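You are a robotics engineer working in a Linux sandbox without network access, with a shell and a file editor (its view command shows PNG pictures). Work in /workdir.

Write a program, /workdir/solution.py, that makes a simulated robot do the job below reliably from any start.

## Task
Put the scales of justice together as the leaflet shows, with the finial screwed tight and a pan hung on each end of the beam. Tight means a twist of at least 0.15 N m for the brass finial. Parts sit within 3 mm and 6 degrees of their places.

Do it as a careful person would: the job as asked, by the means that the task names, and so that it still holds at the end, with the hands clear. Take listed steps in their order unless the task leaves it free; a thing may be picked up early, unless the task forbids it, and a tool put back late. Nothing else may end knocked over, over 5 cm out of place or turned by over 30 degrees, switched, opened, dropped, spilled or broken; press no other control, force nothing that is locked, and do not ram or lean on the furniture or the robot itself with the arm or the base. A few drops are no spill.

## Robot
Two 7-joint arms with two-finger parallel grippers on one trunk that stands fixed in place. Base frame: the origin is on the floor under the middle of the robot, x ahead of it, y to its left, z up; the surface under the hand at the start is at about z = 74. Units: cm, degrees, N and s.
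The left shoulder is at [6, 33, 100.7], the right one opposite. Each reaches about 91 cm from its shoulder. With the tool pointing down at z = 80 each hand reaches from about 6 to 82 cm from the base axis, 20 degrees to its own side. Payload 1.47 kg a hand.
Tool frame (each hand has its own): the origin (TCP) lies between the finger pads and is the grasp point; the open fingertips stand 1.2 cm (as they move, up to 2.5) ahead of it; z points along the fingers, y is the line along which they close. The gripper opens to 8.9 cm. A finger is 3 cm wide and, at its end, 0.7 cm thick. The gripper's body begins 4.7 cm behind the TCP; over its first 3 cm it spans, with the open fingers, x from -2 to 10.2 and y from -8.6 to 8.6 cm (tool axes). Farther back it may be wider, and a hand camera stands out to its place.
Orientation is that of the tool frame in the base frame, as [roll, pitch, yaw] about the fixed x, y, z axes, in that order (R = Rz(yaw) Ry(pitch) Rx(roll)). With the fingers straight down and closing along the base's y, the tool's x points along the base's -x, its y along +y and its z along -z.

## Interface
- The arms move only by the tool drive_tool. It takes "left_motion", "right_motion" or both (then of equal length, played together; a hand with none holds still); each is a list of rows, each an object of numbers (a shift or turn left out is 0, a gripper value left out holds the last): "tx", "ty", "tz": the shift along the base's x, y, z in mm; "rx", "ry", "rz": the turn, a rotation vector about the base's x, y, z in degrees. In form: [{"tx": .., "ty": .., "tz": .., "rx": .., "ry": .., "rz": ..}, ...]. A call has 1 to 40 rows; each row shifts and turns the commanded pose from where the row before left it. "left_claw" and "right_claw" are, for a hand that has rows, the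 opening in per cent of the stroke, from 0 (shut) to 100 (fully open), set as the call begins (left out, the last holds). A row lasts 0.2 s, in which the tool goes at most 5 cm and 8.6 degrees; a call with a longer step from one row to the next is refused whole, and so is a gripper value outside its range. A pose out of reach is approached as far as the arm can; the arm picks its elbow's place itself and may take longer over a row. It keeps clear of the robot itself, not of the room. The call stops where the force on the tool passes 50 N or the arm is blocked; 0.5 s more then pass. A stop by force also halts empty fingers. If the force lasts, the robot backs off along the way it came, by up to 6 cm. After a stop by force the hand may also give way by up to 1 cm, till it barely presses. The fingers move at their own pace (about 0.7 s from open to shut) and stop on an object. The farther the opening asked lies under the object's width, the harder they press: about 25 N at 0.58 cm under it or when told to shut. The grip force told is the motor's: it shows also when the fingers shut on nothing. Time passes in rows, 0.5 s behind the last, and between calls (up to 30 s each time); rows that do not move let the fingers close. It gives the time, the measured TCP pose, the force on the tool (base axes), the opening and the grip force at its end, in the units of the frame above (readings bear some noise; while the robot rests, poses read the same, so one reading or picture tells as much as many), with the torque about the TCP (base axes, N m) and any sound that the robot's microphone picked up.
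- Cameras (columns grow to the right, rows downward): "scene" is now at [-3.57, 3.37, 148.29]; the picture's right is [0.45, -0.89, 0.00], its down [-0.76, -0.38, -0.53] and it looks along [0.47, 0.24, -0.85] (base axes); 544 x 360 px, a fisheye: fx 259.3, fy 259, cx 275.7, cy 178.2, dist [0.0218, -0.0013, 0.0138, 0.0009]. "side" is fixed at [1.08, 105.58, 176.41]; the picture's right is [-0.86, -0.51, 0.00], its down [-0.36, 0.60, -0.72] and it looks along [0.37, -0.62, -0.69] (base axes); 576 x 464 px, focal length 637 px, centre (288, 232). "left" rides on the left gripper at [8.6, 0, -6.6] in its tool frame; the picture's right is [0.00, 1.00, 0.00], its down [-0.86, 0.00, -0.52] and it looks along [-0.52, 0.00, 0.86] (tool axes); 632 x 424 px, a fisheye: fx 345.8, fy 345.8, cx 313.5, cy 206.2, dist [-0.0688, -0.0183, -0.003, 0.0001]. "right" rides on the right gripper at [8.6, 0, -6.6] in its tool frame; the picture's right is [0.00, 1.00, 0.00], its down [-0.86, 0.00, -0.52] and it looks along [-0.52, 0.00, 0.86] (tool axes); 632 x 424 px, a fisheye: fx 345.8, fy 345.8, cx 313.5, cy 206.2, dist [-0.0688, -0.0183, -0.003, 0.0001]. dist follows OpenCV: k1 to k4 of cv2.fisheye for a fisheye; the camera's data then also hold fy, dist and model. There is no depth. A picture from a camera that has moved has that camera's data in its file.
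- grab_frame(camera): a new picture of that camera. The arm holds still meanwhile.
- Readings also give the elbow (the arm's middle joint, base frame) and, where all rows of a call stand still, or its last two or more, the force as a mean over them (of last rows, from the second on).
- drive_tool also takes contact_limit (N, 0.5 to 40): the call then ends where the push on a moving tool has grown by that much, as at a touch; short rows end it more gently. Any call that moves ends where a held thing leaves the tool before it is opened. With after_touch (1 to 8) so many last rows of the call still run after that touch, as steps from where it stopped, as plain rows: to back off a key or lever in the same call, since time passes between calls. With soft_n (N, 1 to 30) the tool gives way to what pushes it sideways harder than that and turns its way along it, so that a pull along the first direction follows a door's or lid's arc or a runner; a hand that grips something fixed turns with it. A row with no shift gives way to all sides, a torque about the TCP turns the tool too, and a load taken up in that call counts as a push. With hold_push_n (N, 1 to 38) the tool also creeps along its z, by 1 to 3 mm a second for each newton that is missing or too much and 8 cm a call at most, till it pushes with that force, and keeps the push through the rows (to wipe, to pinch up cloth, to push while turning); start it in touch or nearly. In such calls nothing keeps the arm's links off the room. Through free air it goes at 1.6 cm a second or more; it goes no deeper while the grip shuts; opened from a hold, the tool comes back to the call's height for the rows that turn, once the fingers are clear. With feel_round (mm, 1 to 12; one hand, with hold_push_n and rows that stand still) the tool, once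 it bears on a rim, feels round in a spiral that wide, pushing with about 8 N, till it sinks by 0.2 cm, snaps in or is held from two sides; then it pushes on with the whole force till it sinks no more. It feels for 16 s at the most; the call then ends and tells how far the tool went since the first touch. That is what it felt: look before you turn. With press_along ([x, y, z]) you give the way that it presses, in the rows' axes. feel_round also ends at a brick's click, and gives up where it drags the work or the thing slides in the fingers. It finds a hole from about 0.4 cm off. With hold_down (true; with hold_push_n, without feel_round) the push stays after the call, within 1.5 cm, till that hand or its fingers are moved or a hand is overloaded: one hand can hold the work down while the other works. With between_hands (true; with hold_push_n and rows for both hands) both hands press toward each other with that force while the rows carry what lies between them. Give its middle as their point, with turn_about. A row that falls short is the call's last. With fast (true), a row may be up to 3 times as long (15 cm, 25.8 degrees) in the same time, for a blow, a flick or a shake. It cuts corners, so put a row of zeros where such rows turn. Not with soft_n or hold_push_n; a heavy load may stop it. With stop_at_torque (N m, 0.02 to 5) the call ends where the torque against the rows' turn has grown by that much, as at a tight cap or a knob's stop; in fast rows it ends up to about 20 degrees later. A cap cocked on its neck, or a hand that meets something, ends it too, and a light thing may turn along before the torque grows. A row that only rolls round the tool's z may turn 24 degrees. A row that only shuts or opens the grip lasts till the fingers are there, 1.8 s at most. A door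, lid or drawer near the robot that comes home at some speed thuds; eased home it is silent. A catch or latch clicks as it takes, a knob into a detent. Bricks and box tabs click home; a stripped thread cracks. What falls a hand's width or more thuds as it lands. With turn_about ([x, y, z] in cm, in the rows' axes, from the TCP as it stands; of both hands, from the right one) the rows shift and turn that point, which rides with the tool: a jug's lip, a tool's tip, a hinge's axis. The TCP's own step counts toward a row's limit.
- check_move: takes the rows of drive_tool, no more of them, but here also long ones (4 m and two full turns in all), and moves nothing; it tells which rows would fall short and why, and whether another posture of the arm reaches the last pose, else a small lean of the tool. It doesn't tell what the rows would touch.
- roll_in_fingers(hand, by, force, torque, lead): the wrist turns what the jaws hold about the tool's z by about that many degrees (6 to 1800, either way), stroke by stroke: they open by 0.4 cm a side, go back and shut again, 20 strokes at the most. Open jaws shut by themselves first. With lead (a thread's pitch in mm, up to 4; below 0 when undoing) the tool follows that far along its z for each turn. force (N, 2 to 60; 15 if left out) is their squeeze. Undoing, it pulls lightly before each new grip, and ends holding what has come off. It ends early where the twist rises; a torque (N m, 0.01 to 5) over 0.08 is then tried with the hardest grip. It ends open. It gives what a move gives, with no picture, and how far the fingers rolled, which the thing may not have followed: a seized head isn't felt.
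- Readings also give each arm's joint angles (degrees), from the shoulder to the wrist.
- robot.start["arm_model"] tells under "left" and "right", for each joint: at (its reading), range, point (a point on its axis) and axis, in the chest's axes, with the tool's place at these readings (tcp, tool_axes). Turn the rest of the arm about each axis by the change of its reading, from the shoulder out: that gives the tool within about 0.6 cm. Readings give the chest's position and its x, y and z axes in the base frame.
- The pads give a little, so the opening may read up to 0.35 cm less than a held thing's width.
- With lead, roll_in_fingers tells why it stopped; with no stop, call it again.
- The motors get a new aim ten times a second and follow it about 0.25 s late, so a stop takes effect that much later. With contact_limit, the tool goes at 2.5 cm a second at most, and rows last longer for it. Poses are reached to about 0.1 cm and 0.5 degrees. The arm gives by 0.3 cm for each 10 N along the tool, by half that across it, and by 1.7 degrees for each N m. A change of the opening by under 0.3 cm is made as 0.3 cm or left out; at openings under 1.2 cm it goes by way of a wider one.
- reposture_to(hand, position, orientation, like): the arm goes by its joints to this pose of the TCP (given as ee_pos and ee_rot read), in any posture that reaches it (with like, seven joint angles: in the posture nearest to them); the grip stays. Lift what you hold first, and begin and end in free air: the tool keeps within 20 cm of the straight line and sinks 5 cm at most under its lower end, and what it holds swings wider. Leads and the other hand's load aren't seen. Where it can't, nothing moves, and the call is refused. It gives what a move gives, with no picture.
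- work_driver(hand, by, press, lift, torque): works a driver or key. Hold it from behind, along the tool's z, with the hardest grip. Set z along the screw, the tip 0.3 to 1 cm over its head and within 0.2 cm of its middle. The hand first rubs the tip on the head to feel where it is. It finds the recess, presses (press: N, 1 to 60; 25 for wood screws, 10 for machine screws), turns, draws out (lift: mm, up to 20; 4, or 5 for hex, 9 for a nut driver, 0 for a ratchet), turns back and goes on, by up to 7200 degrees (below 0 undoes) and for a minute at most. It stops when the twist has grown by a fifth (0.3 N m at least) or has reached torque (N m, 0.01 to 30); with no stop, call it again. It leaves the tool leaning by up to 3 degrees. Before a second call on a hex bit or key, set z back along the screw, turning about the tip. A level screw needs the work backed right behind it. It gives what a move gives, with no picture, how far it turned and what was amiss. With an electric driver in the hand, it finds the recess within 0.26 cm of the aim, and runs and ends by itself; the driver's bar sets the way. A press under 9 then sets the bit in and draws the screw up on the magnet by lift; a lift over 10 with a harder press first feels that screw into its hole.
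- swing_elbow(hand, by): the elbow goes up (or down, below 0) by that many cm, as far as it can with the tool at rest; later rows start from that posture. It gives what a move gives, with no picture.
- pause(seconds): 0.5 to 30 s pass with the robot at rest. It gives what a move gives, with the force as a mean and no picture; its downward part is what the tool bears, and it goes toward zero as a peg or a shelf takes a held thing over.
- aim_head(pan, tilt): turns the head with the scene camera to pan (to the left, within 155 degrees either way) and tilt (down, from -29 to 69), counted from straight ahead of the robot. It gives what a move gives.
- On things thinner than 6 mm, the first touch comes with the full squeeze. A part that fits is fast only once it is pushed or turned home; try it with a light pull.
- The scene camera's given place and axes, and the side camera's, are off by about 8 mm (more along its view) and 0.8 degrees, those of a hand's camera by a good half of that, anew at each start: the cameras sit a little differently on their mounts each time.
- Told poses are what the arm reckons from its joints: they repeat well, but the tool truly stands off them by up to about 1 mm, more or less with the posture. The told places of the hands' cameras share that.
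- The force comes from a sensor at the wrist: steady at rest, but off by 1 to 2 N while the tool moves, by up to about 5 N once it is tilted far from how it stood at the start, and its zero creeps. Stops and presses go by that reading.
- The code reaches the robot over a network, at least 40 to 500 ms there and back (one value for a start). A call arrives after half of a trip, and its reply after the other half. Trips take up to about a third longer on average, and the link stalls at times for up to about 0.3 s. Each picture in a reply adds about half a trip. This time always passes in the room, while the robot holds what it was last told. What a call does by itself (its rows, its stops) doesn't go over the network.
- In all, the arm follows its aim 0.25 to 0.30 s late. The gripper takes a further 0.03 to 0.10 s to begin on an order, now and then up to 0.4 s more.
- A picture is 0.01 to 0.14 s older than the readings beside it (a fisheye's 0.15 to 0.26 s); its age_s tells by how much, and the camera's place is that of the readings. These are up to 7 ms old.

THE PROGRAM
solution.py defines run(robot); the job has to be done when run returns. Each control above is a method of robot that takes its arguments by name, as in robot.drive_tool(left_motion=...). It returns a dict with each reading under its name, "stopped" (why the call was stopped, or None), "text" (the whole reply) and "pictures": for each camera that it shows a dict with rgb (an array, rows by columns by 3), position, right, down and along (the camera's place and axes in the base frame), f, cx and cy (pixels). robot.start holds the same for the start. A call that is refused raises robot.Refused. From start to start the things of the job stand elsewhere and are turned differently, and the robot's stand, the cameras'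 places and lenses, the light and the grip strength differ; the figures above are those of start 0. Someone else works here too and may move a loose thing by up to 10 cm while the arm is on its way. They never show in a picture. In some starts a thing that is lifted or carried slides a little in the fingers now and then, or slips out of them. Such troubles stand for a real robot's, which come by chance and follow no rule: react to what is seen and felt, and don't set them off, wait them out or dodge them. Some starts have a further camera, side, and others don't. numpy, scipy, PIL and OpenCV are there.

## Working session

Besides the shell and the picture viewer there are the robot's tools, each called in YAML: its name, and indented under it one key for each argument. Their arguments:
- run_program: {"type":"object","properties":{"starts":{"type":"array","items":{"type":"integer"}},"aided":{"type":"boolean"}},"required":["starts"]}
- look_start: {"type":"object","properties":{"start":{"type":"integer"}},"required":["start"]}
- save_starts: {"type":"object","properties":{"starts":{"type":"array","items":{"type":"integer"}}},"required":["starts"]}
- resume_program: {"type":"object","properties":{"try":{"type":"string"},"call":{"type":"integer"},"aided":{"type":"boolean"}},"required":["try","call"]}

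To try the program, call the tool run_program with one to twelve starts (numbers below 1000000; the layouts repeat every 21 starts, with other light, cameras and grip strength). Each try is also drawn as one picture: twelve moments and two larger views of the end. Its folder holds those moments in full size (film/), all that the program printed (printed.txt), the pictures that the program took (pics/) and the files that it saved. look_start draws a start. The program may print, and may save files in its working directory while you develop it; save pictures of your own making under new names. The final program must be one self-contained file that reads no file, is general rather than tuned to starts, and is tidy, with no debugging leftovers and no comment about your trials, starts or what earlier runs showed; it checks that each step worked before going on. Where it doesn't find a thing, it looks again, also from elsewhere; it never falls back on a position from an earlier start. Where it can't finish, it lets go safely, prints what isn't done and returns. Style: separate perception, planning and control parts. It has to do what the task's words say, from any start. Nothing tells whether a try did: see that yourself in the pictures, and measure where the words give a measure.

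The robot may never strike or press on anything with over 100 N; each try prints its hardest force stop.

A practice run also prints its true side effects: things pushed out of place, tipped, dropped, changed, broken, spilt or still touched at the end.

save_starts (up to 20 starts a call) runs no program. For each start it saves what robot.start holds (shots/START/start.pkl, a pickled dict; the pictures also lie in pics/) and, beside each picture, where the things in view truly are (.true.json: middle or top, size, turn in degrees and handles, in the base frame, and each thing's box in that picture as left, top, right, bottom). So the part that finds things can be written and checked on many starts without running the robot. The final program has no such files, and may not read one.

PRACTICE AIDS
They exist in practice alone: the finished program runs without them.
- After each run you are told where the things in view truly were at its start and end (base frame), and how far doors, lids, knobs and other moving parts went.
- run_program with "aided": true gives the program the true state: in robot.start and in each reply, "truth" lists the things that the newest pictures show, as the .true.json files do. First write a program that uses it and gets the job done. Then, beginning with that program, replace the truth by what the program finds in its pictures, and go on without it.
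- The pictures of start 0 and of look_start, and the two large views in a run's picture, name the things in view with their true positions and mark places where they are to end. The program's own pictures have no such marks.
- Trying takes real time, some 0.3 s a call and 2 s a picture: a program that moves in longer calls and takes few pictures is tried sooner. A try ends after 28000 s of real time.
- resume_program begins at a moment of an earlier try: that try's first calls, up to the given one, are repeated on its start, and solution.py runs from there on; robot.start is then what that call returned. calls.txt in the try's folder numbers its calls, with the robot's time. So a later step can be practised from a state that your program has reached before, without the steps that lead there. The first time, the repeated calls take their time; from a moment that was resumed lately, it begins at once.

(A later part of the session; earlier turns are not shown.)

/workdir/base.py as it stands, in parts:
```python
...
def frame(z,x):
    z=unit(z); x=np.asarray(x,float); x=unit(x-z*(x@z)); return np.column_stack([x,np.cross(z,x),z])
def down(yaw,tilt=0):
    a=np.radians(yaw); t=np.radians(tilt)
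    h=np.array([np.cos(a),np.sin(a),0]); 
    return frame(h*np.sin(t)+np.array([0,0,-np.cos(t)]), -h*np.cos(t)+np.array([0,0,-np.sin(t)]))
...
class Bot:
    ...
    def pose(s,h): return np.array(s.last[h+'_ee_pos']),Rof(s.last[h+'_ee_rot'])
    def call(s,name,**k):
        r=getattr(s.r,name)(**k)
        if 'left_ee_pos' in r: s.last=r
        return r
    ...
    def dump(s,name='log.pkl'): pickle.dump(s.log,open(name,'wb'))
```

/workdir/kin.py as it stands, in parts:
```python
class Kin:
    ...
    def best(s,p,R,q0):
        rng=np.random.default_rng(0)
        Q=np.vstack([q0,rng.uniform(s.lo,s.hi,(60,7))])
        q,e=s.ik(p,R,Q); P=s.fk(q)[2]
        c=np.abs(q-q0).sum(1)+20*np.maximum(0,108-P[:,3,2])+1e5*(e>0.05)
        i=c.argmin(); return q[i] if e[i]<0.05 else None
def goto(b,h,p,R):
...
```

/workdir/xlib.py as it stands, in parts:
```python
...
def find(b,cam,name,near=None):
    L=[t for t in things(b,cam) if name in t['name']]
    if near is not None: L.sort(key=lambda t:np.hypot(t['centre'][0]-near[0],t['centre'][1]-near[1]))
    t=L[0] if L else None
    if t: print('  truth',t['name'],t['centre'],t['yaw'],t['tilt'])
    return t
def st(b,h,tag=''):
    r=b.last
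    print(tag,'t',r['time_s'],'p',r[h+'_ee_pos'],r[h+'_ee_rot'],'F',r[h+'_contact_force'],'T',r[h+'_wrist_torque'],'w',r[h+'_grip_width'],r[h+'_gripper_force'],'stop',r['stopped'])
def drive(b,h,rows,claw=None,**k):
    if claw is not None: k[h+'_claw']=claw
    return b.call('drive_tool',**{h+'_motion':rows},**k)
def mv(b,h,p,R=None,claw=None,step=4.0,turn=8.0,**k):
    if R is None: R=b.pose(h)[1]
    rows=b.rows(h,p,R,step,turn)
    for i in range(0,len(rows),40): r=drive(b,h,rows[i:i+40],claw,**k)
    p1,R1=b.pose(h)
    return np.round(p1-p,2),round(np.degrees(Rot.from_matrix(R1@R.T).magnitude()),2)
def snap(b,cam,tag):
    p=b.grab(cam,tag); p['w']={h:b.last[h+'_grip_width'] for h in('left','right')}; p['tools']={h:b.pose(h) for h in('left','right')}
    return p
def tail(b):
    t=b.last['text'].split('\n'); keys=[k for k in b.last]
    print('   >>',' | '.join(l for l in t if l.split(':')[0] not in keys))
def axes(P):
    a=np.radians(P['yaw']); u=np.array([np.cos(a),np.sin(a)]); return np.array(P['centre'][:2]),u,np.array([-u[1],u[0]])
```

```bash
cd /workdir; cut -c1-330 runs/008_start20/printed.txt | sed 's/stopped in row.*//'
```

```text
  truth marble plinth [64.3, 14.3, 82.2] 17.0 0
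 t 30.1 p [64.61, 14.41, 100.51] [-179.9, 0.3, 140.0] F [-0.3, 0.6, -2.6] T [0.03, -0.05, -0.01] w 3.04 27.8 stop 
   >> 
 t 41.5 p [64.41, 14.18, 92.5] [-179.9, 0.9, 140.0] F [-0.5, 0.1, -4.2] T [0.03, 0.02, -0.01] w 3.0 28.5 stop None
   >> 
  truth reeded column [64.3, 14.2, 86.4] 73.0 1
 t 51.3 p [64.35, 13.97, 98.18] [179.4, 0.1, 140.0] F [0.1, 0.9, -4.5] T [0.0, -0.09, -0.01] w 3.0 28.0 stop 
   >> 
 t 64.0 p [64.39, 14.05, 90.14] [179.8, -0.3, 140.0] F [-1.1, 2.3, -2.8] T [0.06, -0.05, -0.01] w 3.0 28.0 stop None
   >> 
  truth reeded column [64.3, 14.2, 84.0] 73.0 2
 t 66.2 p [64.36, 14.08, 88.65] [179.7, -0.2, 140.1] F [-1.0, 2.6, -2.4] T [-0.01, -0.1, -0.01] w 3.0 28.0 stop 
   >> 
 t 67.3 p [64.39, 13.98, 88.68] [179.7, -0.1, 140.1] F [-0.1, 0.1, -0.3] T [-0.01, -0.02, -0.01] w 5.27 0.2 stop None
  truth reeded column [64.2, 14.4, 82.5] 71.0 0
  truth reeded column [64.2, 14.4, 82.5] 71.0 0
  truth marble plinth [64.3, 14.3, 82.2] 17.0 0
goto left [ 45.4   7.7 100. ] err [ 0.03  0.02 -0.03] 0.25 None [  99.   77. -117.  107.   68.  111.  165.] [100.2, 74.6, -115.7, 107.0, 66.6, 108.7, 165.8] 72.6
  truth balance beam [45.4, 7.7, 75.2] -178.0 0
  truth balance beam [45.4, 7.7, 75.2] -178.0 0
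(array([-0.07,  0.  ,  0.04]), np.float64(0.24))
 t 76.5 p [45.33, 7.7, 76.69] [-179.9, 0.1, -177.8] F [-0.3, -0.1, -0.4] T [0.01, -0.05, 0.0] w 4.47 0.0 stop None
 t 77.8 p [45.33, 7.7, 76.71] [-179.9, 0.2, -177.9] F [-0.9, 0.0, -0.2] T [-0.01, -0.17, -0.01] w 1.99 27.8 stop None
 t 81.6 p [45.36, 7.68, 95.0] [-179.9, 0.2, -177.8] F [-0.1, 0.1, -1.9] T [-0.02, -0.02, 0.0] w 1.99 28.4 stop None
  truth balance beam [45.4, 7.7, 93.5] -178.0 0
 t 83.7 p [60.68, 12.89, 95.02] [179.6, 0.0, -166.2] F [-0.4, -0.1, -1.7] T [-0.01, -0.05, 0.0] w 1.99 28.0 stop None
  truth balance beam [60.7, 13.0, 93.4] -166.0 0
(0, 0, 0) [-3.37 -1.3   1.14] [-2.65 -1.22  3.1 ]
 t 89.1 p [61.65, 13.08, 93.1] [179.6, 0.0, -166.7] F [0.0, 0.6, 0.1] T [0.01, -0.11, 0.0] w 1.99 27.8 stop 
  truth balance beam [61.7, 13.1, 91.7] -167.0 0
(0.1, 0, 0) [-2.65 -1.15  0.08] [-2.37 -1.16  3.1 ]
 t 94.2 p [62.03, 13.17, 93.1] [179.3, -0.3, -167.1] F [-1.0, -0.3, 1.2] T [0.04, -0.08, 0.0] w 1.99 27.7 stop None
  truth balance beam [62.0, 13.3, 91.7] -167.0 1
(0.2, 0, 0) [-2.41 -1.08  0.28] [-2.32 -1.16  3.58]
 t 98.8 p [62.17, 13.2, 93.58] [179.3, -0.4, -167.1] F [-0.3, 0.1, -1.7] T [-0.01, -0.05, 0.0] w 1.99 27.6 stop None
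  truth balance beam [62.2, 13.3, 92.1] -167.0 1
(-0.1, 0, 0) [-2.02 -1.15  0.28] [-1.88 -1.17  3.07]
 t 104.2 p [62.32, 13.1, 93.07] [179.3, -0.1, -167.1] F [0.8, 0.1, 0.1] T [-0.01, -0.04, -0.01] w 1.99 27.9 stop 
  truth balance beam [62.4, 13.2, 91.6] -167.0 1
(-0.2, 0, 0) [-1.89 -1.3   0.29] [-1.73 -1.28  3.19]
 t 109.1 p [62.38, 12.96, 93.19] [178.8, -0.6, -167.6] F [0.1, 0.3, -1.7] T [-0.04, 0.01, -0.02] w 1.99 28.1 stop None
  truth balance beam [62.4, 13.1, 91.8] -168.0 1
(0, 0.1, 0) [-1.65 -0.96  0.32] [-1.65 -1.02  3.58]
 t 113.8 p [62.62, 13.38, 93.58] [179.3, -0.2, -167.1] F [-0.3, 0.0, -1.6] T [-0.01, -0.04, 0.0] w 1.99 28.4 stop None
  truth balance beam [62.7, 13.4, 92.1] -167.0 1
(0, 0.2, 0) [-1.49 -0.94  0.42] [-1.47 -1.    3.63]
 t 118.3 p [62.77, 13.49, 93.63] [179.2, -0.2, -167.2] F [0.0, 0.4, -1.8] T [-0.05, -0.01, 0.0] w 1.99 28.8 stop None
  truth balance beam [62.8, 13.6, 92.2] -167.0 1
(0, -0.1, 0) [-1.58 -0.61  0.42] [-1.49 -0.71  3.68]
 t 122.8 p [62.84, 13.49, 93.68] [179.3, -0.2, -167.2] F [-0.2, 0.4, -1.8] T [-0.06, -0.03, -0.01] w 1.99 28.1 stop None
  truth balance beam [62.9, 13.6, 92.2] -167.0 1
(0, -0.2, 0) [-1.52 -0.58  0.35] [-1.49 -0.73  3.55]
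 t 127.3 p [62.87, 13.38, 93.55] [179.3, -0.2, -167.6] F [-0.4, 0.2, -1.9] T [-0.03, -0.06, -0.01] w 1.99 28.3 stop None
  truth balance beam [62.9, 13.5, 92.1] -168.0 1
(0, 0, 3) [-1.41 -0.92  0.42] [-1.57 -1.2   3.1 ]
 t 132.9 p [62.73, 13.1, 93.1] [179.2, -0.2, -167.6] F [0.1, 0.1, 0.2] T [-0.02, -0.01, -0.01] w 1.99 28.4 stop 
  truth balance beam [62.8, 13.2, 91.6] -168.0 1
(0, 0, -3) [-1.43 -1.15  0.23] [-1.06 -0.8   3.09]
 t 138.3 p [63.24, 13.5, 93.09] [179.2, -0.2, -167.6] F [0.8, 0.0, -0.5] T [0.0, 0.03, 0.0] w 1.99 28.0 stop 
  truth balance beam [63.3, 13.6, 91.6] -168.0 1
(0, 0, 6) [-1.24 -0.95  0.28] [-1.32 -0.93  3.1 ]
 t 144.1 p [62.98, 13.37, 93.1] [179.2, -0.3, -167.7] F [0.3, 0.1, 0.1] T [0.01, -0.01, 0.0] w 1.99 27.9 stop 
  truth balance beam [63.0, 13.4, 91.6] -168.0 1
  truth marble plinth [64.3, 14.3, 82.2] 17.0 0
```

```bash
cd /workdir; sed -n 12,26p runs/008_start20/calls.txt; python3 - <<'E'
s=open('kin.py').read()
s=s.replace("c=np.abs(q-q0).sum(1)+20*np.maximum(0,108-P[:,3,2])+1e5*(e>0.05)","c=0.2*np.abs(q-q0).sum(1)+np.abs(q[:,2])+np.abs(q[:,4])+10*np.maximum(0,np.abs(q[:,6])-130)+20*np.maximum(0,108-P[:,3,2])+1e5*(e>0.05)")
s=s.replace("Q=np.vstack([q0,rng.uniform(s.lo,s.hi,(60,7))])","Q=np.vstack([q0,rng.uniform(s.lo,s.hi,(40,7)),[[a,0,0,100,0,90,j] for a in(-40,0,40) for j in(-120,0,120)]])")
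open('kin.py','w').write(s)
s=open('xlib.py').read()
s=s.replace("""    t=b.last['text'].split('\\n'); keys=[k for k in b.last]
    print('   >>',' | '.join(l for l in t if l.split(':')[0] not in keys))""","""    t=b.last['text'].split('\\n')
    print('   >>',' | '.join(l for l in t if not l.startswith(('left_','right_','chest','head','time_s'))))""")
open('xlib.py','w').write(s)
E
cat > exp3.py <<'E'
def run(robot):
    b=Bot(robot); h='left'
    P=find(b,h,'plinth'); p,u,v=axes(P)
    R=down(180); goto(b,h,[45.4,7.7,100],R); B=find(b,h,'beam'); c,_,_=axes(B); R=down(B['yaw'])
    mv(b,h,[*c,80],R,claw=50); B=find(b,h,'beam'); print(mv(b,h,[*c,76.65],R,step=1)); st(b,h)
    drive(b,h,[{}],0); st(b,h); snap(b,h,'beam')
    mv(b,h,[*c,95],R); b.call('pause',seconds=1); st(b,h); find(b,h,'beam')
    R=down(P['yaw']+180); mv(b,h,[*p,95],R); st(b,h); find(b,h,'beam')
    for du,dv,dy in [(0,0,0),(.1,0,0),(.2,0,0),(-.1,0,0),(-.2,0,0),(0,.1,0),(0,.2,0),(0,-.1,0),(0,-.2,0),(0,0,3),(0,0,-3),(0,0,6)]:
        q=p+du*u+dv*v; R=down(P['yaw']+dy+180)
        if b.last[h+'_grip_width']<1: break
        mv(b,h,[*q,95],R); e=mv(b,h,[*q,93.6],R,step=.5)
        snap(b,h,'beamover')
        e2=mv(b,h,[*q,90],R,step=0.3,contact_limit=4)
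        print((du,dv,dy),e[0],e2[0]); st(b,h); find(b,h,'beam')
        if b.last['stopped']:
            drive(b,h,[{}],hold_push_n=6,feel_round=4); st(b,h); tail(b); find(b,h,'beam')
        p1,_=b.pose(h); mv(b,h,[p1[0],p1[1],94],step=1); st(b,h,'up')
    find(b,h,'plinth')
    b.dump()
E
cat base.py kin.py xlib.py exp3.py > solution.py
```

```text
12 23.6 s drive_tool
13 23.8 s grab_frame
14 24.1 s grab_frame
15 24.4 s grab_frame
16 26.2 s drive_tool
17 27.5 s drive_tool
18 30.1 s drive_tool
19 41.5 s drive_tool
20 41.7 s grab_frame
21 44.7 s drive_tool
22 45.8 s drive_tool
23 47.1 s drive_tool
24 51.3 s drive_tool
25 64.0 s drive_tool
26 64.2 s grab_frame
```

resume_program:
  try: "008_start20"
  call: 32
  aided: true

```text
start 20: the program ran to its end; ended at 263 s after 110 calls; force stops 0; side effects: sj beam is still touched; picture: runs/009_start20/film.png
truly, at the start (base frame, cm): marble plinth middle [64.3, 14.3, 82.2], turned 17.0 degrees; reeded column middle [56.4, 43.5, 79.5], turned 65.0 degrees; balance beam middle [45.4, 7.7, 75.2], turned -178.0 degrees; hanging pan middle [65.3, 33.3, 78.3], turned -74.0 degrees; hanging pan middle [70.1, -15.0, 78.3], turned -60.0 degrees; brass finial middle [63.9, 43.3, 75.2], turned -55.0 degrees
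truly, at the end (base frame, cm): marble plinth middle [64.2, 14.4, 82.2], turned 17.0 degrees; reeded column middle [64.1, 14.5, 82.5], turned 73.0 degrees; balance beam middle [64.4, 14.6, 92.6], turned -157.0 degrees; hanging pan middle [65.3, 33.3, 78.3], turned -74.0 degrees; hanging pan middle [70.1, -15.0, 78.3], turned -60.0 degrees; brass finial middle [63.9, 43.3, 75.2], turned -55.0 degrees; leaflet middle [99.0, 10.7, 87.3], turned -88.0 degrees
 z of: [230.0, -150.0] | the left tool went since the first touch: [-0.23, 0.2, -2.4] | stopped in row 1 (left hand): it sank and bears again, or is held from two sides; the commanded pose is now the measured one
  truth balance beam [64.2, 14.4, 89.3] -160.0 0
up t 239.3 p [64.17, 14.49, 94.02] [179.4, -0.1, 20.1] F [-0.2, 0.0, -2.0] T [0.01, -0.04, -0.01] w 1.99 27.7 stop None
(0, 0, -3) [ 0.01 -0.07  0.02] [ 0.02 -0.01  2.99]
 t 243.6 p [64.32, 14.29, 92.99] [-179.9, -0.2, 14.1] F [0.0, 0.1, -0.7] T [-0.02, -0.03, -0.01] w 1.99 27.8 stop stopped in row 5 (left hand): the force on the tool changed by as much as was asked; the commanded pose now lies on the row's line, as far along as the tool got
  truth balance beam [64.3, 14.3, 91.6] -166.0 0
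 t 249.1 p [64.36, 14.52, 91.49] [179.8, 0.2, 13.9] F [-0.1, -0.3, -0.3] T [-0.01, -0.05, -0.01] w 1.99 27.8 stop stopped in row 1 (left hand): it sank and bears again, or is held from two sides; the commanded pose is now the measured one
   >> left joints allow a turn about the tool's z of: [220.0, -160.0] | the left tool went since the first touch: [0.04, 0.24, -1.5] | stopped in row 1 (left hand): it sank and bears again, or is held from two sides; the commanded pose is now the measured one
  truth balance beam [64.4, 14.5, 90.1] -166.0 0
up t 250.7 p [64.36, 14.54, 93.96] [179.8, 0.2, 13.9] F [0.0, 0.6, -2.4] T [-0.09, 0.03, 0.0] w 1.99 27.3 stop None
(0, 0, 6) [ 0.01  0.   -0.02] [0.08 0.01 2.97]
 t 255.1 p [64.38, 14.31, 92.97] [179.7, -0.3, 23.1] F [-0.1, 0.2, 0.1] T [-0.02, 0.02, -0.02] w 1.99 27.6 stop stopped in row 5 (left hand): the force on the tool changed by as much as was asked; the commanded pose now lies on the row's line, as far along as the tool got
  truth balance beam [64.4, 14.3, 91.7] -157.0 0
 t 260.9 p [64.44, 14.56, 91.49] [179.7, 0.3, 23.1] F [-0.9, 0.1, 0.5] T [-0.06, -0.02, -0.01] w 1.99 28.1 stop stopped in row 1 (left hand): it sank and bears again, or is held from two sides; the commanded pose is now the measured one
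   >> left joints allow a turn about the tool's z of: [230.0, -150.0] | the left tool went since the first touch: [0.06, 0.25, -1.51] | stopped in row 1 (left hand): it sank and bears again, or is held from two sides; the commanded pose is now the measured one
  truth balance beam [64.4, 14.6, 90.1] -157.0 0
up t 262.5 p [64.43, 14.6, 93.98] [179.7, 0.3, 23.1] F [0.2, 0.0, -2.0] T [0.0, 0.02, -0.01] w 1.99 28.4 stop None
  truth marble plinth [64.2, 14.4, 82.2] 17.0 0
```

```bash
cd /workdir; cut -c1-330 runs/009_start20/printed.txt | sed 's/stopped in row.*/STOP/'
```

```text
  truth marble plinth [64.3, 14.3, 82.2] 17.0 0
goto left [ 45.4   7.7 100. ] err [-0.02  0.03 -0.01] 0.35 None [ 36.  -1.  -3. 113.  -0.  68.  33.] [42.9, -1.2, -10.1, 112.8, -0.3, 68.7, 33.1] 73.4
  truth balance beam [45.4, 7.7, 75.2] -178.0 0
  truth balance beam [45.4, 7.7, 75.2] -178.0 0
(array([-0.02, -0.02,  0.  ]), np.float64(0.28))
 t 77.3 p [45.38, 7.68, 76.65] [180.0, -0.2, 1.8] F [-0.4, 0.0, 0.0] T [0.01, -0.06, 0.0] w 4.47 0.0 stop None
 t 78.6 p [45.38, 7.71, 76.67] [180.0, -0.2, 1.8] F [-1.3, 0.9, 1.8] T [-0.05, 0.03, -0.02] w 1.99 27.6 stop None
 t 82.4 p [45.39, 7.75, 94.96] [179.8, 0.1, 2.3] F [-0.2, 0.0, -1.6] T [0.0, -0.03, 0.0] w 1.99 27.6 stop None
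  truth balance beam [45.4, 7.7, 93.6] -178.0 0
 t 84.7 p [64.36, 14.24, 95.11] [-180.0, -0.4, 16.7] F [0.0, -0.3, -1.4] T [0.02, -0.02, 0.0] w 1.99 27.7 stop None
  truth balance beam [64.3, 14.3, 93.6] -163.0 0
(0, 0, 0) [ 0.05  0.01 -0.02] [0.01 0.   0.67]
 t 90.6 p [64.31, 14.3, 90.67] [-179.9, 0.1, 16.7] F [-0.8, -0.2, 0.1] T [0.02, -0.04, -0.01] w 1.99 28.0 stop STOP
  truth balance beam [64.3, 14.3, 89.3] -163.0 0
 t 95.8 p [64.18, 14.34, 90.67] [179.9, -0.6, 16.8] F [2.0, -0.3, -0.1] T [0.0, -0.06, -0.01] w 1.99 27.7 stop STOP
   >> left joints allow a turn about the tool's z of: [220.0, -160.0] | the left tool went since the first touch: [-0.11, 0.04, 0.0] | STOP
  truth balance beam [64.2, 14.3, 89.3] -163.0 0
up t 97.6 p [64.1, 14.35, 94.04] [179.9, -0.6, 16.8] F [0.1, 0.3, -1.8] T [-0.05, 0.01, -0.01] w 1.99 27.6 stop None
(0.1, 0, 0) [ 0.04  0.04 -0.01] [0.08 0.04 1.57]
 t 102.8 p [64.48, 14.37, 91.57] [-180.0, -0.3, 16.8] F [0.1, 0.5, 0.3] T [-0.06, 0.01, -0.01] w 1.99 28.4 stop STOP
  truth balance beam [64.5, 14.4, 90.2] -163.0 0
 t 109.0 p [64.27, 14.26, 90.65] [-180.0, -0.3, 16.9] F [0.1, 0.3, -0.4] T [0.03, 0.03, -0.02] w 1.99 28.2 stop STOP
   >> left joints allow a turn about the tool's z of: [220.0, -160.0] | the left tool went since the first touch: [-0.2, -0.11, -0.91] | STOP
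  truth balance beam [64.3, 14.3, 89.3] -163.0 0
up t 110.9 p [64.31, 14.27, 94.03] [180.0, -0.4, 16.9] F [-0.2, 0.0, -2.0] T [-0.01, -0.04, -0.01] w 1.99 28.4 stop None
(0.2, 0, 0) [ 0.01 -0.11 -0.01] [ 0.04 -0.05  1.56]
 t 116.0 p [64.53, 14.31, 91.56] [-180.0, -0.3, 17.3] F [-0.3, 0.5, 0.1] T [-0.03, -0.03, -0.02] w 1.99 27.8 stop STOP
  truth balance beam [64.5, 14.3, 90.1] -163.0 0
 t 122.6 p [64.22, 14.24, 90.65] [-179.8, -0.3, 17.2] F [0.3, 1.4, 0.2] T [-0.08, 0.0, 0.0] w 1.99 27.8 stop STOP
   >> left joints allow a turn about the tool's z of: [220.0, -160.0] | the left tool went since the first touch: [-0.29, -0.08, -0.91] | STOP
  truth balance beam [64.2, 14.3, 89.3] -163.0 0
up t 124.5 p [64.25, 14.23, 94.01] [-179.8, -0.3, 17.3] F [0.1, -0.2, -2.1] T [0.04, 0.01, -0.02] w 1.99 27.7 stop None
(-0.1, 0, 0) [ 0.08  0.03 -0.05] [-0.01  0.05  0.65]
 t 130.3 p [64.19, 14.32, 90.65] [180.0, -0.2, 17.0] F [0.1, 0.3, 0.0] T [-0.02, -0.03, -0.01] w 1.99 28.4 stop STOP
  truth balance beam [64.2, 14.3, 89.2] -163.0 0
 t 147.9 p [64.31, 14.4, 90.66] [-180.0, 0.1, 17.3] F [-10.3, 2.7, 7.8] T [0.0, 0.14, -0.04] w 1.99 27.8 stop None
   >> left joints allow a turn about the tool's z of: [220.0, -160.0] | the left tool went since the first touch: [0.11, 0.09, 0.03]
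  truth balance beam [64.3, 14.4, 89.3] -163.0 0
up t 149.7 p [64.53, 14.42, 93.61] [179.9, -0.1, 17.4] F [0.2, 0.2, -2.8] T [-0.03, 0.03, -0.01] w 1.99 27.9 stop None
(-0.2, 0, 0) [ 0.08 -0.02  0.09] [0.08 0.07 0.64]
 t 155.5 p [64.19, 14.31, 90.64] [-180.0, -0.2, 17.2] F [3.9, 0.8, -1.9] T [-0.05, -0.13, -0.03] w 1.99 28.1 stop STOP
  truth balance beam [64.2, 14.3, 89.3] -163.0 0
 t 173.2 p [64.16, 14.48, 90.61] [179.7, -0.1, 16.7] F [-2.1, -5.9, 3.4] T [-0.18, -0.05, 0.03] w 1.99 27.6 stop None
   >> left joints allow a turn about the tool's z of: [220.0, -160.0] | the left tool went since the first touch: [-0.03, 0.17, 0.0]
  truth balance beam [64.2, 14.5, 89.3] -163.0 0
up t 175.0 p [64.33, 15.14, 93.69] [-179.8, -0.2, 17.3] F [-0.3, 0.2, -2.4] T [-0.04, -0.05, 0.0] w 1.99 28.3 stop None
(0, 0.1, 0) [ 0.02  0.01 -0.02] [ 0.06 -0.01  1.52]
 t 180.2 p [64.33, 14.39, 91.52] [179.8, 0.0, 16.8] F [-0.1, 0.1, -0.3] T [-0.01, -0.01, -0.01] w 1.99 28.1 stop STOP
  truth balance beam [64.3, 14.4, 90.1] -163.0 0
 t 184.8 p [64.14, 14.36, 90.63] [-179.9, -0.1, 16.8] F [0.0, 0.2, 0.1] T [0.01, 0.07, -0.02] w 1.99 27.1 stop STOP
   >> left joints allow a turn about the tool's z of: [220.0, -160.0] | the left tool went since the first touch: [-0.17, -0.04, -0.9] | STOP
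  truth balance beam [64.2, 14.4, 89.3] -163.0 0
up t 186.6 p [64.14, 14.37, 93.97] [-179.9, -0.2, 16.8] F [-0.2, 0.4, -2.4] T [-0.05, -0.03, -0.01] w 1.99 28.2 stop None
(0, 0.2, 0) [ 0.02 -0.08  0.02] [0.05 0.01 1.48]
 t 192.0 p [64.29, 14.5, 91.48] [179.9, -0.2, 17.1] F [-0.4, 0.2, -0.2] T [-0.03, -0.02, 0.0] w 1.99 27.6 stop STOP
  truth balance beam [64.3, 14.5, 90.2] -163.0 0
 t 196.6 p [64.08, 14.44, 90.58] [179.9, -0.2, 17.1] F [-0.1, 0.5, 0.5] T [-0.05, -0.04, -0.01] w 1.99 28.2 stop STOP
   >> left joints allow a turn about the tool's z of: [220.0, -160.0] | the left tool went since the first touch: [-0.18, -0.06, -0.91] | STOP
  truth balance beam [64.1, 14.4, 89.2] -163.0 0
up t 198.4 p [64.08, 14.43, 94.02] [179.9, -0.2, 17.1] F [-0.1, 0.4, -2.0] T [-0.06, -0.02, -0.01] w 1.99 28.0 stop None
(0, -0.1, 0) [ 0.04 -0.02  0.01] [ 0.09 -0.06  3.01]
 t 202.6 p [64.42, 14.14, 93.01] [179.9, 0.3, 17.1] F [0.1, 0.2, 0.0] T [-0.01, 0.0, -0.01] w 1.99 28.0 stop STOP
  truth balance beam [64.4, 14.2, 91.6] -163.0 0
 t 209.6 p [64.34, 14.52, 91.51] [179.5, 0.2, 16.8] F [-0.4, -0.1, 0.0] T [0.0, 0.02, -0.01] w 1.99 27.9 stop STOP
   >> left joints allow a turn about the tool's z of: [220.0, -160.0] | the left tool went since the first touch: [-0.06, 0.35, -1.51] | STOP
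  truth balance beam [64.4, 14.5, 90.1] -163.0 1
up t 211.2 p [64.42, 14.55, 93.94] [179.5, 0.2, 16.8] F [0.1, 0.0, -2.3] T [0.0, 0.01, -0.01] w 1.99 27.9 stop None
(0, -0.2, 0) [ 0.   -0.05  0.01] [ 0.04 -0.05  3.01]
 t 215.5 p [64.4, 14.06, 93.01] [-180.0, 0.1, 17.3] F [0.2, 0.6, -0.4] T [-0.07, 0.03, -0.01] w 1.99 28.3 stop STOP
  truth balance beam [64.4, 14.1, 91.6] -163.0 0
 t 223.8 p [64.09, 14.45, 90.6] [179.5, -0.1, 17.3] F [-0.7, 0.0, 0.4] T [0.0, -0.03, 0.0] w 1.99 27.3 stop STOP
   >> left joints allow a turn about the tool's z of: [220.0, -160.0] | the left tool went since the first touch: [-0.25, 0.38, -2.4] | STOP
  truth balance beam [64.1, 14.5, 89.3] -163.0 0
up t 225.7 p [64.13, 14.5, 94.02] [179.4, -0.1, 17.4] F [0.1, 0.6, -2.5] T [-0.09, 0.01, -0.03] w 1.99 28.0 stop None
(0, 0, 3) [ 0.03 -0.06  0.  ] [ 0.1  -0.07  3.  ]
 t 229.9 p [64.4, 14.23, 93.0] [179.7, 0.0, 20.3] F [0.0, 0.8, -0.2] T [-0.1, -0.01, -0.01] w 1.99 27.6 stop STOP
  truth balance beam [64.4, 14.2, 91.7] -160.0 0
 t 237.4 p [64.15, 14.43, 90.6] [179.4, -0.1, 20.1] F [-0.6, 0.3, -0.1] T [-0.02, -0.02, 0.0] w 1.99 28.0 stop STOP
   >> left joints allow a turn about the tool's z of: [230.0, -150.0] | the left tool went since the first touch: [-0.23, 0.2, -2.4] | STOP
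  truth balance beam [64.2, 14.4, 89.3] -160.0 0
up t 239.3 p [64.17, 14.49, 94.02] [179.4, -0.1, 20.1] F [-0.2, 0.0, -2.0] T [0.01, -0.04, -0.01] w 1.99 27.7 stop None
(0, 0, -3) [ 0.01 -0.07  0.02] [ 0.02 -0.01  2.99]
 t 243.6 p [64.32, 14.29, 92.99] [-179.9, -0.2, 14.1] F [0.0, 0.1, -0.7] T [-0.02, -0.03, -0.01] w 1.99 27.8 stop STOP
  truth balance beam [64.3, 14.3, 91.6] -166.0 0
 t 249.1 p [64.36, 14.52, 91.49] [179.8, 0.2, 13.9] F [-0.1, -0.3, -0.3] T [-0.01, -0.05, -0.01] w 1.99 27.8 stop STOP
   >> left joints allow a turn about the tool's z of: [220.0, -160.0] | the left tool went since the first touch: [0.04, 0.24, -1.5] | STOP
  truth balance beam [64.4, 14.5, 90.1] -166.0 0
up t 250.7 p [64.36, 14.54, 93.96] [179.8, 0.2, 13.9] F [0.0, 0.6, -2.4] T [-0.09, 0.03, 0.0] w 1.99 27.3 stop None
(0, 0, 6) [ 0.01  0.   -0.02] [0.08 0.01 2.97]
 t 255.1 p [64.38, 14.31, 92.97] [179.7, -0.3, 23.1] F [-0.1, 0.2, 0.1] T [-0.02, 0.02, -0.02] w 1.99 27.6 stop STOP
  truth balance beam [64.4, 14.3, 91.7] -157.0 0
 t 260.9 p [64.44, 14.56, 91.49] [179.7, 0.3, 23.1] F [-0.9, 0.1, 0.5] T [-0.06, -0.02, -0.01] w 1.99 28.1 stop STOP
   >> left joints allow a turn about the tool's z of: [230.0, -150.0] | the left tool went since the first touch: [0.06, 0.25, -1.51] | STOP
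  truth balance beam [64.4, 14.6, 90.1] -157.0 0
up t 262.5 p [64.43, 14.6, 93.98] [179.7, 0.3, 23.1] F [0.2, 0.0, -2.0] T [0.0, 0.02, -0.01] w 1.99 28.4 stop None
  truth marble plinth [64.2, 14.4, 82.2] 17.0 0
```

```bash
cd /workdir; grep -n " 90\.[0-9] s" runs/009_start20/calls.txt; cat >> xlib.py <<'E'
def tip(w): return -2.97+np.sqrt(5.47**2-(w-1.9)**2/4)
E
cat > exp3.py <<'E'
def run(robot):
    b=Bot(robot); h='left'
    drive(b,h,[{}],50); st(b,h); p1,R=b.pose(h); mv(b,h,[p1[0],p1[1],102]); find(b,h,'beam')
    P=find(b,h,'plinth'); p,u,v=axes(P)
    goto(b,h,[60,43,100],down(180)); F=find(b,h,'finial'); c,a,_=axes(F); a=np.r_[a,0]; Z=np.array([0,0,1.])
    base=np.r_[c,75.225]-1.9*a
    t=np.radians(30); d=np.sin(t)*a+np.cos(t)*Z
    M=base+1.3*a-0.28*Z
    R=frame(-d,a*-np.cos(t)+Z*np.sin(t))   # camera on the upper side now?
    if R[:,0]@a<0: R=R@np.diag([-1,-1,1])  # camera towards the tip: above once stood up
    tcp=M+2.49*d
    goto(b,h,tcp+10*d+[0,0,5],R); mv(b,h,tcp+4*d,R,claw=55); snap(b,h,'fin'); print(mv(b,h,tcp,R,step=1)); st(b,h)
    drive(b,h,[{}],0); st(b,h); snap(b,h,'fin'); mv(b,h,tcp+[0,0,20],R); b.call('pause',seconds=1); st(b,h); find(b,h,'finial')
    # stand it up at (50,35)
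    Rf=frame(a,Z); G=Rf.T@R; g=Rf.T@(tcp-base)
    Rn=frame(Z,[-1,0.0,0]); R2=Rn@G; q=np.array([62,33+15,74.0])+Rn@g
    print(R2)
    goto(b,h,q+[0,0,15],R2); st(b,h); find(b,h,'finial'); mv(b,h,q+[0,0,1.5],R2); mv(b,h,q-[0,0,1],R2,step=0.2,contact_limit=3); st(b,h); print(q); find(b,h,'finial')
    drive(b,h,[{}],55); st(b,h); find(b,h,'finial'); p1,_=b.pose(h); mv(b,h,p1-5*R2[:,2],R2); mv(b,h,p1+[-4,0,20],R2); 
    R=down(180); goto(b,h,[62,48,95],R); c=find(b,h,'finial')['centre'][:2]
    mv(b,h,[*c,80],R); mv(b,h,[*c,76.9],R,step=1); drive(b,h,[{}],0); st(b,h); snap(b,h,'fin')
    mv(b,h,[*c,96],R); mv(b,h,[*p,96],R); find(b,h,'plinth'); find(b,h,'finial'); mv(b,h,[*p,94],R,step=.5); snap(b,h,'finover')
    mv(b,h,[*p,91],R,step=0.2,contact_limit=3); st(b,h); find(b,h,'finial')
    b.dump()
E
cat base.py kin.py xlib.py exp3.py > solution.py
```

```text
49:49 90.6 s drive_tool
50:50 90.8 s grab_frame
```

resume_program:
  try: "009_start20"
  call: 50
  aided: true

```text
start 20: the program ran to its end; ended at 137 s after 38 calls; force stops 0; side effects: sj finial is still touched; picture: runs/010_start20/film.png
truly, at the start (base frame, cm): marble plinth middle [64.3, 14.3, 82.2], turned 17.0 degrees; reeded column middle [56.4, 43.5, 79.5], turned 65.0 degrees; balance beam middle [45.4, 7.7, 75.2], turned -178.0 degrees; hanging pan middle [65.3, 33.3, 78.3], turned -74.0 degrees; hanging pan middle [70.1, -15.0, 78.3], turned -60.0 degrees; brass finial middle [63.9, 43.3, 75.2], turned -55.0 degrees
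truly, at the end (base frame, cm): marble plinth middle [64.3, 14.3, 82.2], turned 17.0 degrees; reeded column middle [64.2, 14.4, 82.5], turned 71.0 degrees; balance beam middle [64.3, 14.3, 89.2], turned -163.0 degrees; hanging pan middle [65.3, 33.3, 78.3], turned -74.0 degrees; hanging pan middle [70.1, -15.0, 78.3], turned -60.0 degrees; brass finial middle [64.4, 14.3, 92.2], turned 179.0 degrees; leaflet middle [99.0, 10.7, 87.3], turned -88.0 degrees
89.2] -163.0 0
  truth marble plinth [64.3, 14.3, 82.2] 17.0 0
goto left [ 60  43 100] err [-0.03 -0.1  -0.01] 0.25 None [-10.  14.  -0.  94.   0.  72. -10.] [-9.7, 14.4, -0.9, 93.3, 0.3, 72.4, -10.5] 96.6
  truth brass finial [63.9, 43.3, 75.2] -55.0 90
goto left [67.1 38.7 90.8] err [-0.02  0.1   0.01] 0.14 None [  6.  51.  -5.  53. -19.  95. -51.] [6.3, 50.9, -4.9, 52.8, -19.7, 95.2, -51.0] 99.5
(array([0.  , 0.05, 0.04]), np.float64(0.36))
 t 103.6 p [64.27, 42.82, 77.14] [-179.6, 29.9, -54.8] F [-0.3, 0.0, 0.2] T [0.01, -0.06, 0.03] w 4.87 0.1 stop None
 t 104.8 p [64.27, 42.84, 77.16] [-179.6, 29.9, -54.8] F [0.0, 0.0, 0.3] T [0.02, -0.05, 0.03] w 2.48 27.9 stop None
 t 108.4 p [64.27, 42.75, 97.1] [179.8, 29.9, -55.1] F [0.0, -0.1, -0.8] T [0.02, -0.01, 0.03] w 2.48 28.6 stop None
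  truth brass finial [63.9, 43.3, 95.2] 27.0 90
[[ 5.00000000e-01  0.00000000e+00  8.66025404e-01]
 [-1.11018514e-17 -1.00000000e+00  1.34305698e-17]
 [ 8.66025404e-01 -2.04813863e-17 -5.00000000e-01]]
refused [60.12359674 48.         91.545     ] it found no way there; nothing moved
 t 108.4 p [64.27, 42.75, 97.1] [179.8, 29.9, -55.1] F [0.0, -0.1, -0.8] T [0.02, -0.01, 0.03] w 2.48 28.6 stop None
  truth brass finial [63.9, 43.3, 95.2] 27.0 90
 t 115.6 p [60.16, 47.9, 76.52] [-179.9, -60.0, -0.1] F [-0.6, 1.3, -0.5] T [-0.05, -0.15, -0.19] w 2.48 27.1 stop stopped in row 11 (left hand): the force on the tool changed by as much as was asked; the commanded pose now lies on the row's line, as far along as the tool got
[60.12359674 48.         76.545     ]
  truth brass finial [62.0, 47.9, 76.0] 179.0 0
 t 117.0 p [60.26, 47.94, 76.52] [-179.9, -60.0, -0.1] F [-0.5, 1.2, -1.3] T [-0.06, -0.16, -0.23] w 4.91 0.0 stop None
  truth brass finial [62.0, 47.9, 75.9] 179.0 0
goto left [62 48 95] err [0.07 0.04 0.03] 0.24 None [-15.  22.   0.  91.  -0.  67. -15.] [-15.5, 22.0, 0.6, 91.0, -0.3, 66.9, -14.9] 123.4
  truth brass finial [62.0, 47.9, 75.9] 179.0 0
 t 128.2 p [61.99, 47.87, 76.99] [-180.0, 0.2, 0.3] F [-0.2, -0.1, -0.5] T [0.0, -0.03, -0.01] w 2.48 28.0 stop None
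  truth marble plinth [64.3, 14.3, 82.2] 17.0 0
  truth brass finial [64.3, 14.3, 94.8] 179.0 0
 t 137.0 p [64.31, 14.28, 93.36] [-180.0, -0.1, -0.1] F [-0.4, 0.0, -0.2] T [0.01, 0.05, 0.0] w 2.48 27.8 stop stopped in row 6 (left hand): the force on the tool changed by as much as was asked; the commanded pose now lies on the row's line, as far along as the tool got
  truth brass finial [64.4, 14.3, 92.2] 179.0 0
```

```bash
cd /workdir; cut -c1-330 runs/010_start20/printed.txt | sed 's/stopped in row.*/STOP/'; tail -3 runs/010_start20/calls.txt
```

```text
 t 92.0 p [64.3, 14.28, 90.68] [-179.9, 0.1, 16.7] F [-0.2, -0.2, 0.2] T [0.04, -0.03, -0.01] w 4.47 0.0 stop None
  truth balance beam [64.3, 14.3, 89.2] -163.0 0
  truth marble plinth [64.3, 14.3, 82.2] 17.0 0
goto left [ 60  43 100] err [-0.03 -0.1  -0.01] 0.25 None [-10.  14.  -0.  94.   0.  72. -10.] [-9.7, 14.4, -0.9, 93.3, 0.3, 72.4, -10.5] 96.6
  truth brass finial [63.9, 43.3, 75.2] -55.0 90
goto left [67.1 38.7 90.8] err [-0.02  0.1   0.01] 0.14 None [  6.  51.  -5.  53. -19.  95. -51.] [6.3, 50.9, -4.9, 52.8, -19.7, 95.2, -51.0] 99.5
(array([0.  , 0.05, 0.04]), np.float64(0.36))
 t 103.6 p [64.27, 42.82, 77.14] [-179.6, 29.9, -54.8] F [-0.3, 0.0, 0.2] T [0.01, -0.06, 0.03] w 4.87 0.1 stop None
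 t 104.8 p [64.27, 42.84, 77.16] [-179.6, 29.9, -54.8] F [0.0, 0.0, 0.3] T [0.02, -0.05, 0.03] w 2.48 27.9 stop None
 t 108.4 p [64.27, 42.75, 97.1] [179.8, 29.9, -55.1] F [0.0, -0.1, -0.8] T [0.02, -0.01, 0.03] w 2.48 28.6 stop None
  truth brass finial [63.9, 43.3, 95.2] 27.0 90
[[ 5.00000000e-01  0.00000000e+00  8.66025404e-01]
 [-1.11018514e-17 -1.00000000e+00  1.34305698e-17]
 [ 8.66025404e-01 -2.04813863e-17 -5.00000000e-01]]
refused [60.12359674 48.         91.545     ] it found no way there; nothing moved
 t 108.4 p [64.27, 42.75, 97.1] [179.8, 29.9, -55.1] F [0.0, -0.1, -0.8] T [0.02, -0.01, 0.03] w 2.48 28.6 stop None
  truth brass finial [63.9, 43.3, 95.2] 27.0 90
 t 115.6 p [60.16, 47.9, 76.52] [-179.9, -60.0, -0.1] F [-0.6, 1.3, -0.5] T [-0.05, -0.15, -0.19] w 2.48 27.1 stop STOP
[60.12359674 48.         76.545     ]
  truth brass finial [62.0, 47.9, 76.0] 179.0 0
 t 117.0 p [60.26, 47.94, 76.52] [-179.9, -60.0, -0.1] F [-0.5, 1.2, -1.3] T [-0.06, -0.16, -0.23] w 4.91 0.0 stop None
  truth brass finial [62.0, 47.9, 75.9] 179.0 0
goto left [62 48 95] err [0.07 0.04 0.03] 0.24 None [-15.  22.   0.  91.  -0.  67. -15.] [-15.5, 22.0, 0.6, 91.0, -0.3, 66.9, -14.9] 123.4
  truth brass finial [62.0, 47.9, 75.9] 179.0 0
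 t 128.2 p [61.99, 47.87, 76.99] [-180.0, 0.2, 0.3] F [-0.2, -0.1, -0.5] T [0.0, -0.03, -0.01] w 2.48 28.0 stop None
  truth marble plinth [64.3, 14.3, 82.2] 17.0 0
  truth brass finial [64.3, 14.3, 94.8] 179.0 0
 t 137.0 p [64.31, 14.28, 93.36] [-180.0, -0.1, -0.1] F [-0.4, 0.0, -0.2] T [0.01, 0.05, 0.0] w 2.48 27.8 stop STOP
  truth brass finial [64.4, 14.3, 92.2] 179.0 0
85 135.1 s grab_frame
86 137.0 s drive_tool
87 137.2 s grab_frame
```

```bash
cd /workdir; cat > exp3.py <<'E'
def run(robot):
    b=Bot(robot); h='left'
    drive(b,h,[{}],hold_push_n=5,feel_round=3); st(b,h); tail(b); find(b,h,'finial')
    for i in range(4):
        r=b.call('roll_in_fingers',hand=h,by=360,force=15,torque=0.25,lead=2.0); st(b,h); tail(b); print([k for k in r if k not in robot.start]); find(b,h,'finial'); find(b,h,'plinth')
    b.dump()
E
cat base.py kin.py xlib.py exp3.py > solution.py
```

```text
(no output)
```

resume_program:
  try: "010_start20"
  call: 87
  aided: true

```text
start 20: the program ran to its end; ended at 254 s after 14 calls; force stops 0; side effects: none; picture: runs/011_start20/film.png
truly, at the start (base frame, cm): marble plinth middle [64.3, 14.3, 82.2], turned 17.0 degrees; reeded column middle [56.4, 43.5, 79.5], turned 65.0 degrees; balance beam middle [45.4, 7.7, 75.2], turned -178.0 degrees; hanging pan middle [65.3, 33.3, 78.3], turned -74.0 degrees; hanging pan middle [70.1, -15.0, 78.3], turned -60.0 degrees; brass finial middle [63.9, 43.3, 75.2], turned -55.0 degrees
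truly, at the end (base frame, cm): marble plinth middle [64.3, 14.3, 82.2], turned 17.0 degrees; reeded column middle [64.2, 14.4, 82.5], turned 71.0 degrees; balance beam middle [64.3, 14.3, 89.2], turned -163.0 degrees; hanging pan middle [65.3, 33.3, 78.3], turned -74.0 degrees; hanging pan middle [70.1, -15.0, 78.3], turned -60.0 degrees; brass finial middle [64.3, 14.3, 91.1], turned 173.0 degrees; leaflet middle [99.0, 10.7, 87.3], turned -88.0 degrees
 t 149.4 p [64.15, 14.31, 92.4] [179.7, -0.9, -0.1] F [2.2, -0.2, -0.8] T [-0.01, -0.05, 0.01] w 2.48 27.8 stop stopped in row 1 (left hand): it sank and bears again, or is held from two sides; the commanded pose is now the measured one
   >> left joints allow a turn about the tool's z of: [210.0, -170.0] | the left tool went since the first touch: [-0.04, 0.01, -0.01] | stopped in row 1 (left hand): it sank and bears again, or is held from two sides; the commanded pose is now the measured one
  truth brass finial [64.3, 14.3, 91.4] 177.0 0
 t 168.3 p [64.2, 14.34, 92.31] [-179.4, 0.9, 179.7] F [0.3, 0.1, -0.4] T [-0.02, 0.04, -0.01] w 3.8 0.1 stop None
   >> fingers rolled: 360.0 | strokes: 3
['left_mean force', 'right_mean force', 'fingers rolled', 'strokes']
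  truth brass finial [64.3, 14.3, 91.3] 177.0 0
  truth marble plinth [64.3, 14.3, 82.2] 17.0 0
 t 196.4 p [64.25, 14.33, 92.24] [-179.2, 0.7, 179.4] F [-0.2, 0.3, -0.2] T [-0.04, -0.03, -0.01] w 3.8 0.1 stop None
   >> fingers rolled: 360.0 | strokes: 3
['left_mean force', 'right_mean force', 'fingers rolled', 'strokes']
  truth brass finial [64.3, 14.3, 91.2] 175.0 0
  truth marble plinth [64.3, 14.3, 82.2] 17.0 0
 t 224.8 p [64.2, 14.23, 92.12] [-178.9, 0.3, 179.3] F [-0.2, 0.3, -0.6] T [-0.04, -0.02, -0.01] w 3.8 0.0 stop None
   >> fingers rolled: 360.0 | strokes: 3
['left_mean force', 'right_mean force', 'fingers rolled', 'strokes']
  truth brass finial [64.3, 14.3, 91.1] 174.0 0
  truth marble plinth [64.3, 14.3, 82.2] 17.0 0
 t 252.9 p [64.2, 14.34, 92.0] [-179.2, 0.1, 179.0] F [0.1, 0.1, -0.2] T [-0.02, 0.01, -0.01] w 3.8 0.0 stop None
   >> fingers rolled: 360.0 | strokes: 3
['left_mean force', 'right_mean force', 'fingers rolled', 'strokes']
  truth brass finial [64.3, 14.3, 91.1] 173.0 0
  truth marble plinth [64.3, 14.3, 82.2] 17.0 0
```

```bash
cd /workdir; cut -c1-630 runs/011_start20/printed.txt; tail -3 runs/011_start20/calls.txt
```

```text
 t 149.4 p [64.15, 14.31, 92.4] [179.7, -0.9, -0.1] F [2.2, -0.2, -0.8] T [-0.01, -0.05, 0.01] w 2.48 27.8 stop stopped in row 1 (left hand): it sank and bears again, or is held from two sides; the commanded pose is now the measured one
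   >> left joints allow a turn about the tool's z of: [210.0, -170.0] | the left tool went since the first touch: [-0.04, 0.01, -0.01] | stopped in row 1 (left hand): it sank and bears again, or is held from two sides; the commanded pose is now the measured one
  truth brass finial [64.3, 14.3, 91.4] 177.0 0
 t 168.3 p [64.2, 14.34, 92.31] [-179.4, 0.9, 179.7] F [0.3, 0.1, -0.4] T [-0.02, 0.04, -0.01] w 3.8 0.1 stop None
   >> fingers rolled: 360.0 | strokes: 3
['left_mean force', 'right_mean force', 'fingers rolled', 'strokes']
  truth brass finial [64.3, 14.3, 91.3] 177.0 0
  truth marble plinth [64.3, 14.3, 82.2] 17.0 0
 t 196.4 p [64.25, 14.33, 92.24] [-179.2, 0.7, 179.4] F [-0.2, 0.3, -0.2] T [-0.04, -0.03, -0.01] w 3.8 0.1 stop None
   >> fingers rolled: 360.0 | strokes: 3
['left_mean force', 'right_mean force', 'fingers rolled', 'strokes']
  truth brass finial [64.3, 14.3, 91.2] 175.0 0
  truth marble plinth [64.3, 14.3, 82.2] 17.0 0
 t 224.8 p [64.2, 14.23, 92.12] [-178.9, 0.3, 179.3] F [-0.2, 0.3, -0.6] T [-0.04, -0.02, -0.01] w 3.8 0.0 stop None
   >> fingers rolled: 360.0 | strokes: 3
['left_mean force', 'right_mean force', 'fingers rolled', 'strokes']
  truth brass finial [64.3, 14.3, 91.1] 174.0 0
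  truth marble plinth [64.3, 14.3, 82.2] 17.0 0
 t 252.9 p [64.2, 14.34, 92.0] [-179.2, 0.1, 179.0] F [0.1, 0.1, -0.2] T [-0.02, 0.01, -0.01] w 3.8 0.0 stop None
   >> fingers rolled: 360.0 | strokes: 3
['left_mean force', 'right_mean force', 'fingers rolled', 'strokes']
  truth brass finial [64.3, 14.3, 91.1] 173.0 0
  truth marble plinth [64.3, 14.3, 82.2] 17.0 0
99 252.9 s roll_in_fingers
100 253.1 s grab_frame
101 253.4 s grab_frame
```

```bash
cd /workdir; cat > exp3.py <<'E'
import time
def run(robot):
    b=Bot(robot); h='left'
    for i in range(3):
        t0=time.time()
        r=b.call('roll_in_fingers',hand=h,by=1800,force=15,torque=0.25,lead=0.8); st(b,h); tail(b); print([k for k in r if k not in robot.start],time.time()-t0); find(b,h,'finial'); find(b,h,'plinth')
    drive(b,h,[{}],0); st(b,h)
    for i in range(6):
        drive(b,h,[{'rz':-2},{},{},{}],stop_at_torque=0.4); st(b,h); find(b,h,'finial'); find(b,h,'plinth')
    b.dump()
E
cat base.py kin.py xlib.py exp3.py > solution.py
```

```text
(no output)
```

resume_program:
  try: "011_start20"
  call: 101
  aided: true

```text
start 20: the program ran to its end; ended at 349 s after 28 calls; force stops 0; side effects: sj finial is still touched; picture: runs/012_start20/film.png
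truly, at the start (base frame, cm): marble plinth middle [64.3, 14.3, 82.2], turned 17.0 degrees; reeded column middle [56.4, 43.5, 79.5], turned 65.0 degrees; balance beam middle [45.4, 7.7, 75.2], turned -178.0 degrees; hanging pan middle [65.3, 33.3, 78.3], turned -74.0 degrees; hanging pan middle [70.1, -15.0, 78.3], turned -60.0 degrees; brass finial middle [63.9, 43.3, 75.2], turned -55.0 degrees
truly, at the end (base frame, cm): marble plinth middle [64.2, 14.3, 82.2], turned 16.0 degrees; reeded column middle [64.2, 14.4, 82.5], turned 71.0 degrees; balance beam middle [64.3, 14.3, 89.2], turned -164.0 degrees; hanging pan middle [65.3, 33.3, 78.3], turned -74.0 degrees; hanging pan middle [70.1, -15.0, 78.3], turned -60.0 degrees; brass finial middle [64.2, 14.3, 90.9], turned 148.0 degrees; leaflet middle [99.0, 10.7, 87.3], turned -88.0 degrees
ked for
['left_mean force', 'right_mean force', 'fingers rolled', 'strokes'] 71.48773884773254
  truth brass finial [64.2, 14.3, 90.9] 159.0 0
  truth marble plinth [64.2, 14.3, 82.2] 17.0 0
 t 322.3 p [64.28, 14.33, 91.79] [180.0, -1.1, -134.1] F [0.0, 0.3, 0.1] T [-0.04, 0.01, -0.01] w 3.57 0.1 stop the twist at the wrist rose to the torque asked for
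   >> fingers rolled: 1.0 | strokes: 2 | stopped: the twist at the wrist rose to the torque asked for
['left_mean force', 'right_mean force', 'fingers rolled', 'strokes'] 13.517695426940918
  truth brass finial [64.2, 14.3, 90.9] 158.0 0
  truth marble plinth [64.2, 14.3, 82.2] 17.0 0
 t 333.8 p [64.3, 14.35, 91.78] [-180.0, -1.1, -135.5] F [-0.2, 0.1, -0.2] T [-0.01, -0.03, -0.01] w 3.57 0.1 stop the twist at the wrist rose to the torque asked for
   >> fingers rolled: 1.0 | strokes: 2 | stopped: the twist at the wrist rose to the torque asked for
['left_mean force', 'right_mean force', 'fingers rolled', 'strokes'] 12.98716139793396
  truth brass finial [64.2, 14.3, 90.9] 156.0 0
  truth marble plinth [64.2, 14.3, 82.2] 17.0 0
 t 335.5 p [64.3, 14.35, 91.78] [-180.0, -1.1, -135.5] F [0.2, -0.1, -0.2] T [-0.02, -0.04, -0.01] w 2.31 28.1 stop None
 t 337.9 p [64.32, 14.37, 91.79] [180.0, -1.1, -137.0] F [0.3, 0.3, -0.3] T [-0.03, -0.07, 0.31] w 2.31 28.0 stop None
  truth brass finial [64.2, 14.3, 90.9] 156.0 0
  truth marble plinth [64.2, 14.3, 82.2] 17.0 0
 t 340.0 p [64.32, 14.37, 91.79] [180.0, -1.1, -138.7] F [-0.5, -0.1, -0.1] T [0.06, -0.05, 0.31] w 2.31 28.6 stop None
  truth brass finial [64.2, 14.3, 90.9] 155.0 0
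  truth marble plinth [64.2, 14.3, 82.2] 17.0 0
 t 342.1 p [64.33, 14.37, 91.79] [180.0, -1.1, -140.8] F [0.1, 0.2, 0.0] T [-0.13, -0.01, 0.35] w 2.31 28.0 stop None
  truth brass finial [64.2, 14.3, 90.9] 153.0 0
  truth marble plinth [64.2, 14.3, 82.2] 16.0 0
 t 344.6 p [64.33, 14.36, 91.79] [180.0, -1.1, -142.9] F [-0.9, 0.5, 0.1] T [0.0, -0.07, 0.3] w 2.31 27.7 stop None
  truth brass finial [64.2, 14.3, 90.9] 151.0 0
  truth marble plinth [64.2, 14.3, 82.2] 16.0 0
 t 346.7 p [64.33, 14.36, 91.79] [180.0, -1.1, -144.8] F [-0.1, 0.3, -0.1] T [-0.07, -0.09, 0.46] w 2.31 27.9 stop None
  truth brass finial [64.2, 14.3, 90.9] 149.0 0
  truth marble plinth [64.2, 14.3, 82.2] 16.0 0
 t 348.8 p [64.34, 14.36, 91.79] [-180.0, -1.0, -146.7] F [-0.5, 0.5, 0.5] T [0.01, 0.0, 0.38] w 2.31 27.3 stop None
  truth brass finial [64.2, 14.3, 90.9] 148.0 0
  truth marble plinth [64.2, 14.3, 82.2] 16.0 0
```

```bash
cd /workdir; tail -3 runs/012_start20/calls.txt
```

```text
127 348.8 s drive_tool
128 349.0 s grab_frame
129 349.2 s grab_frame
```

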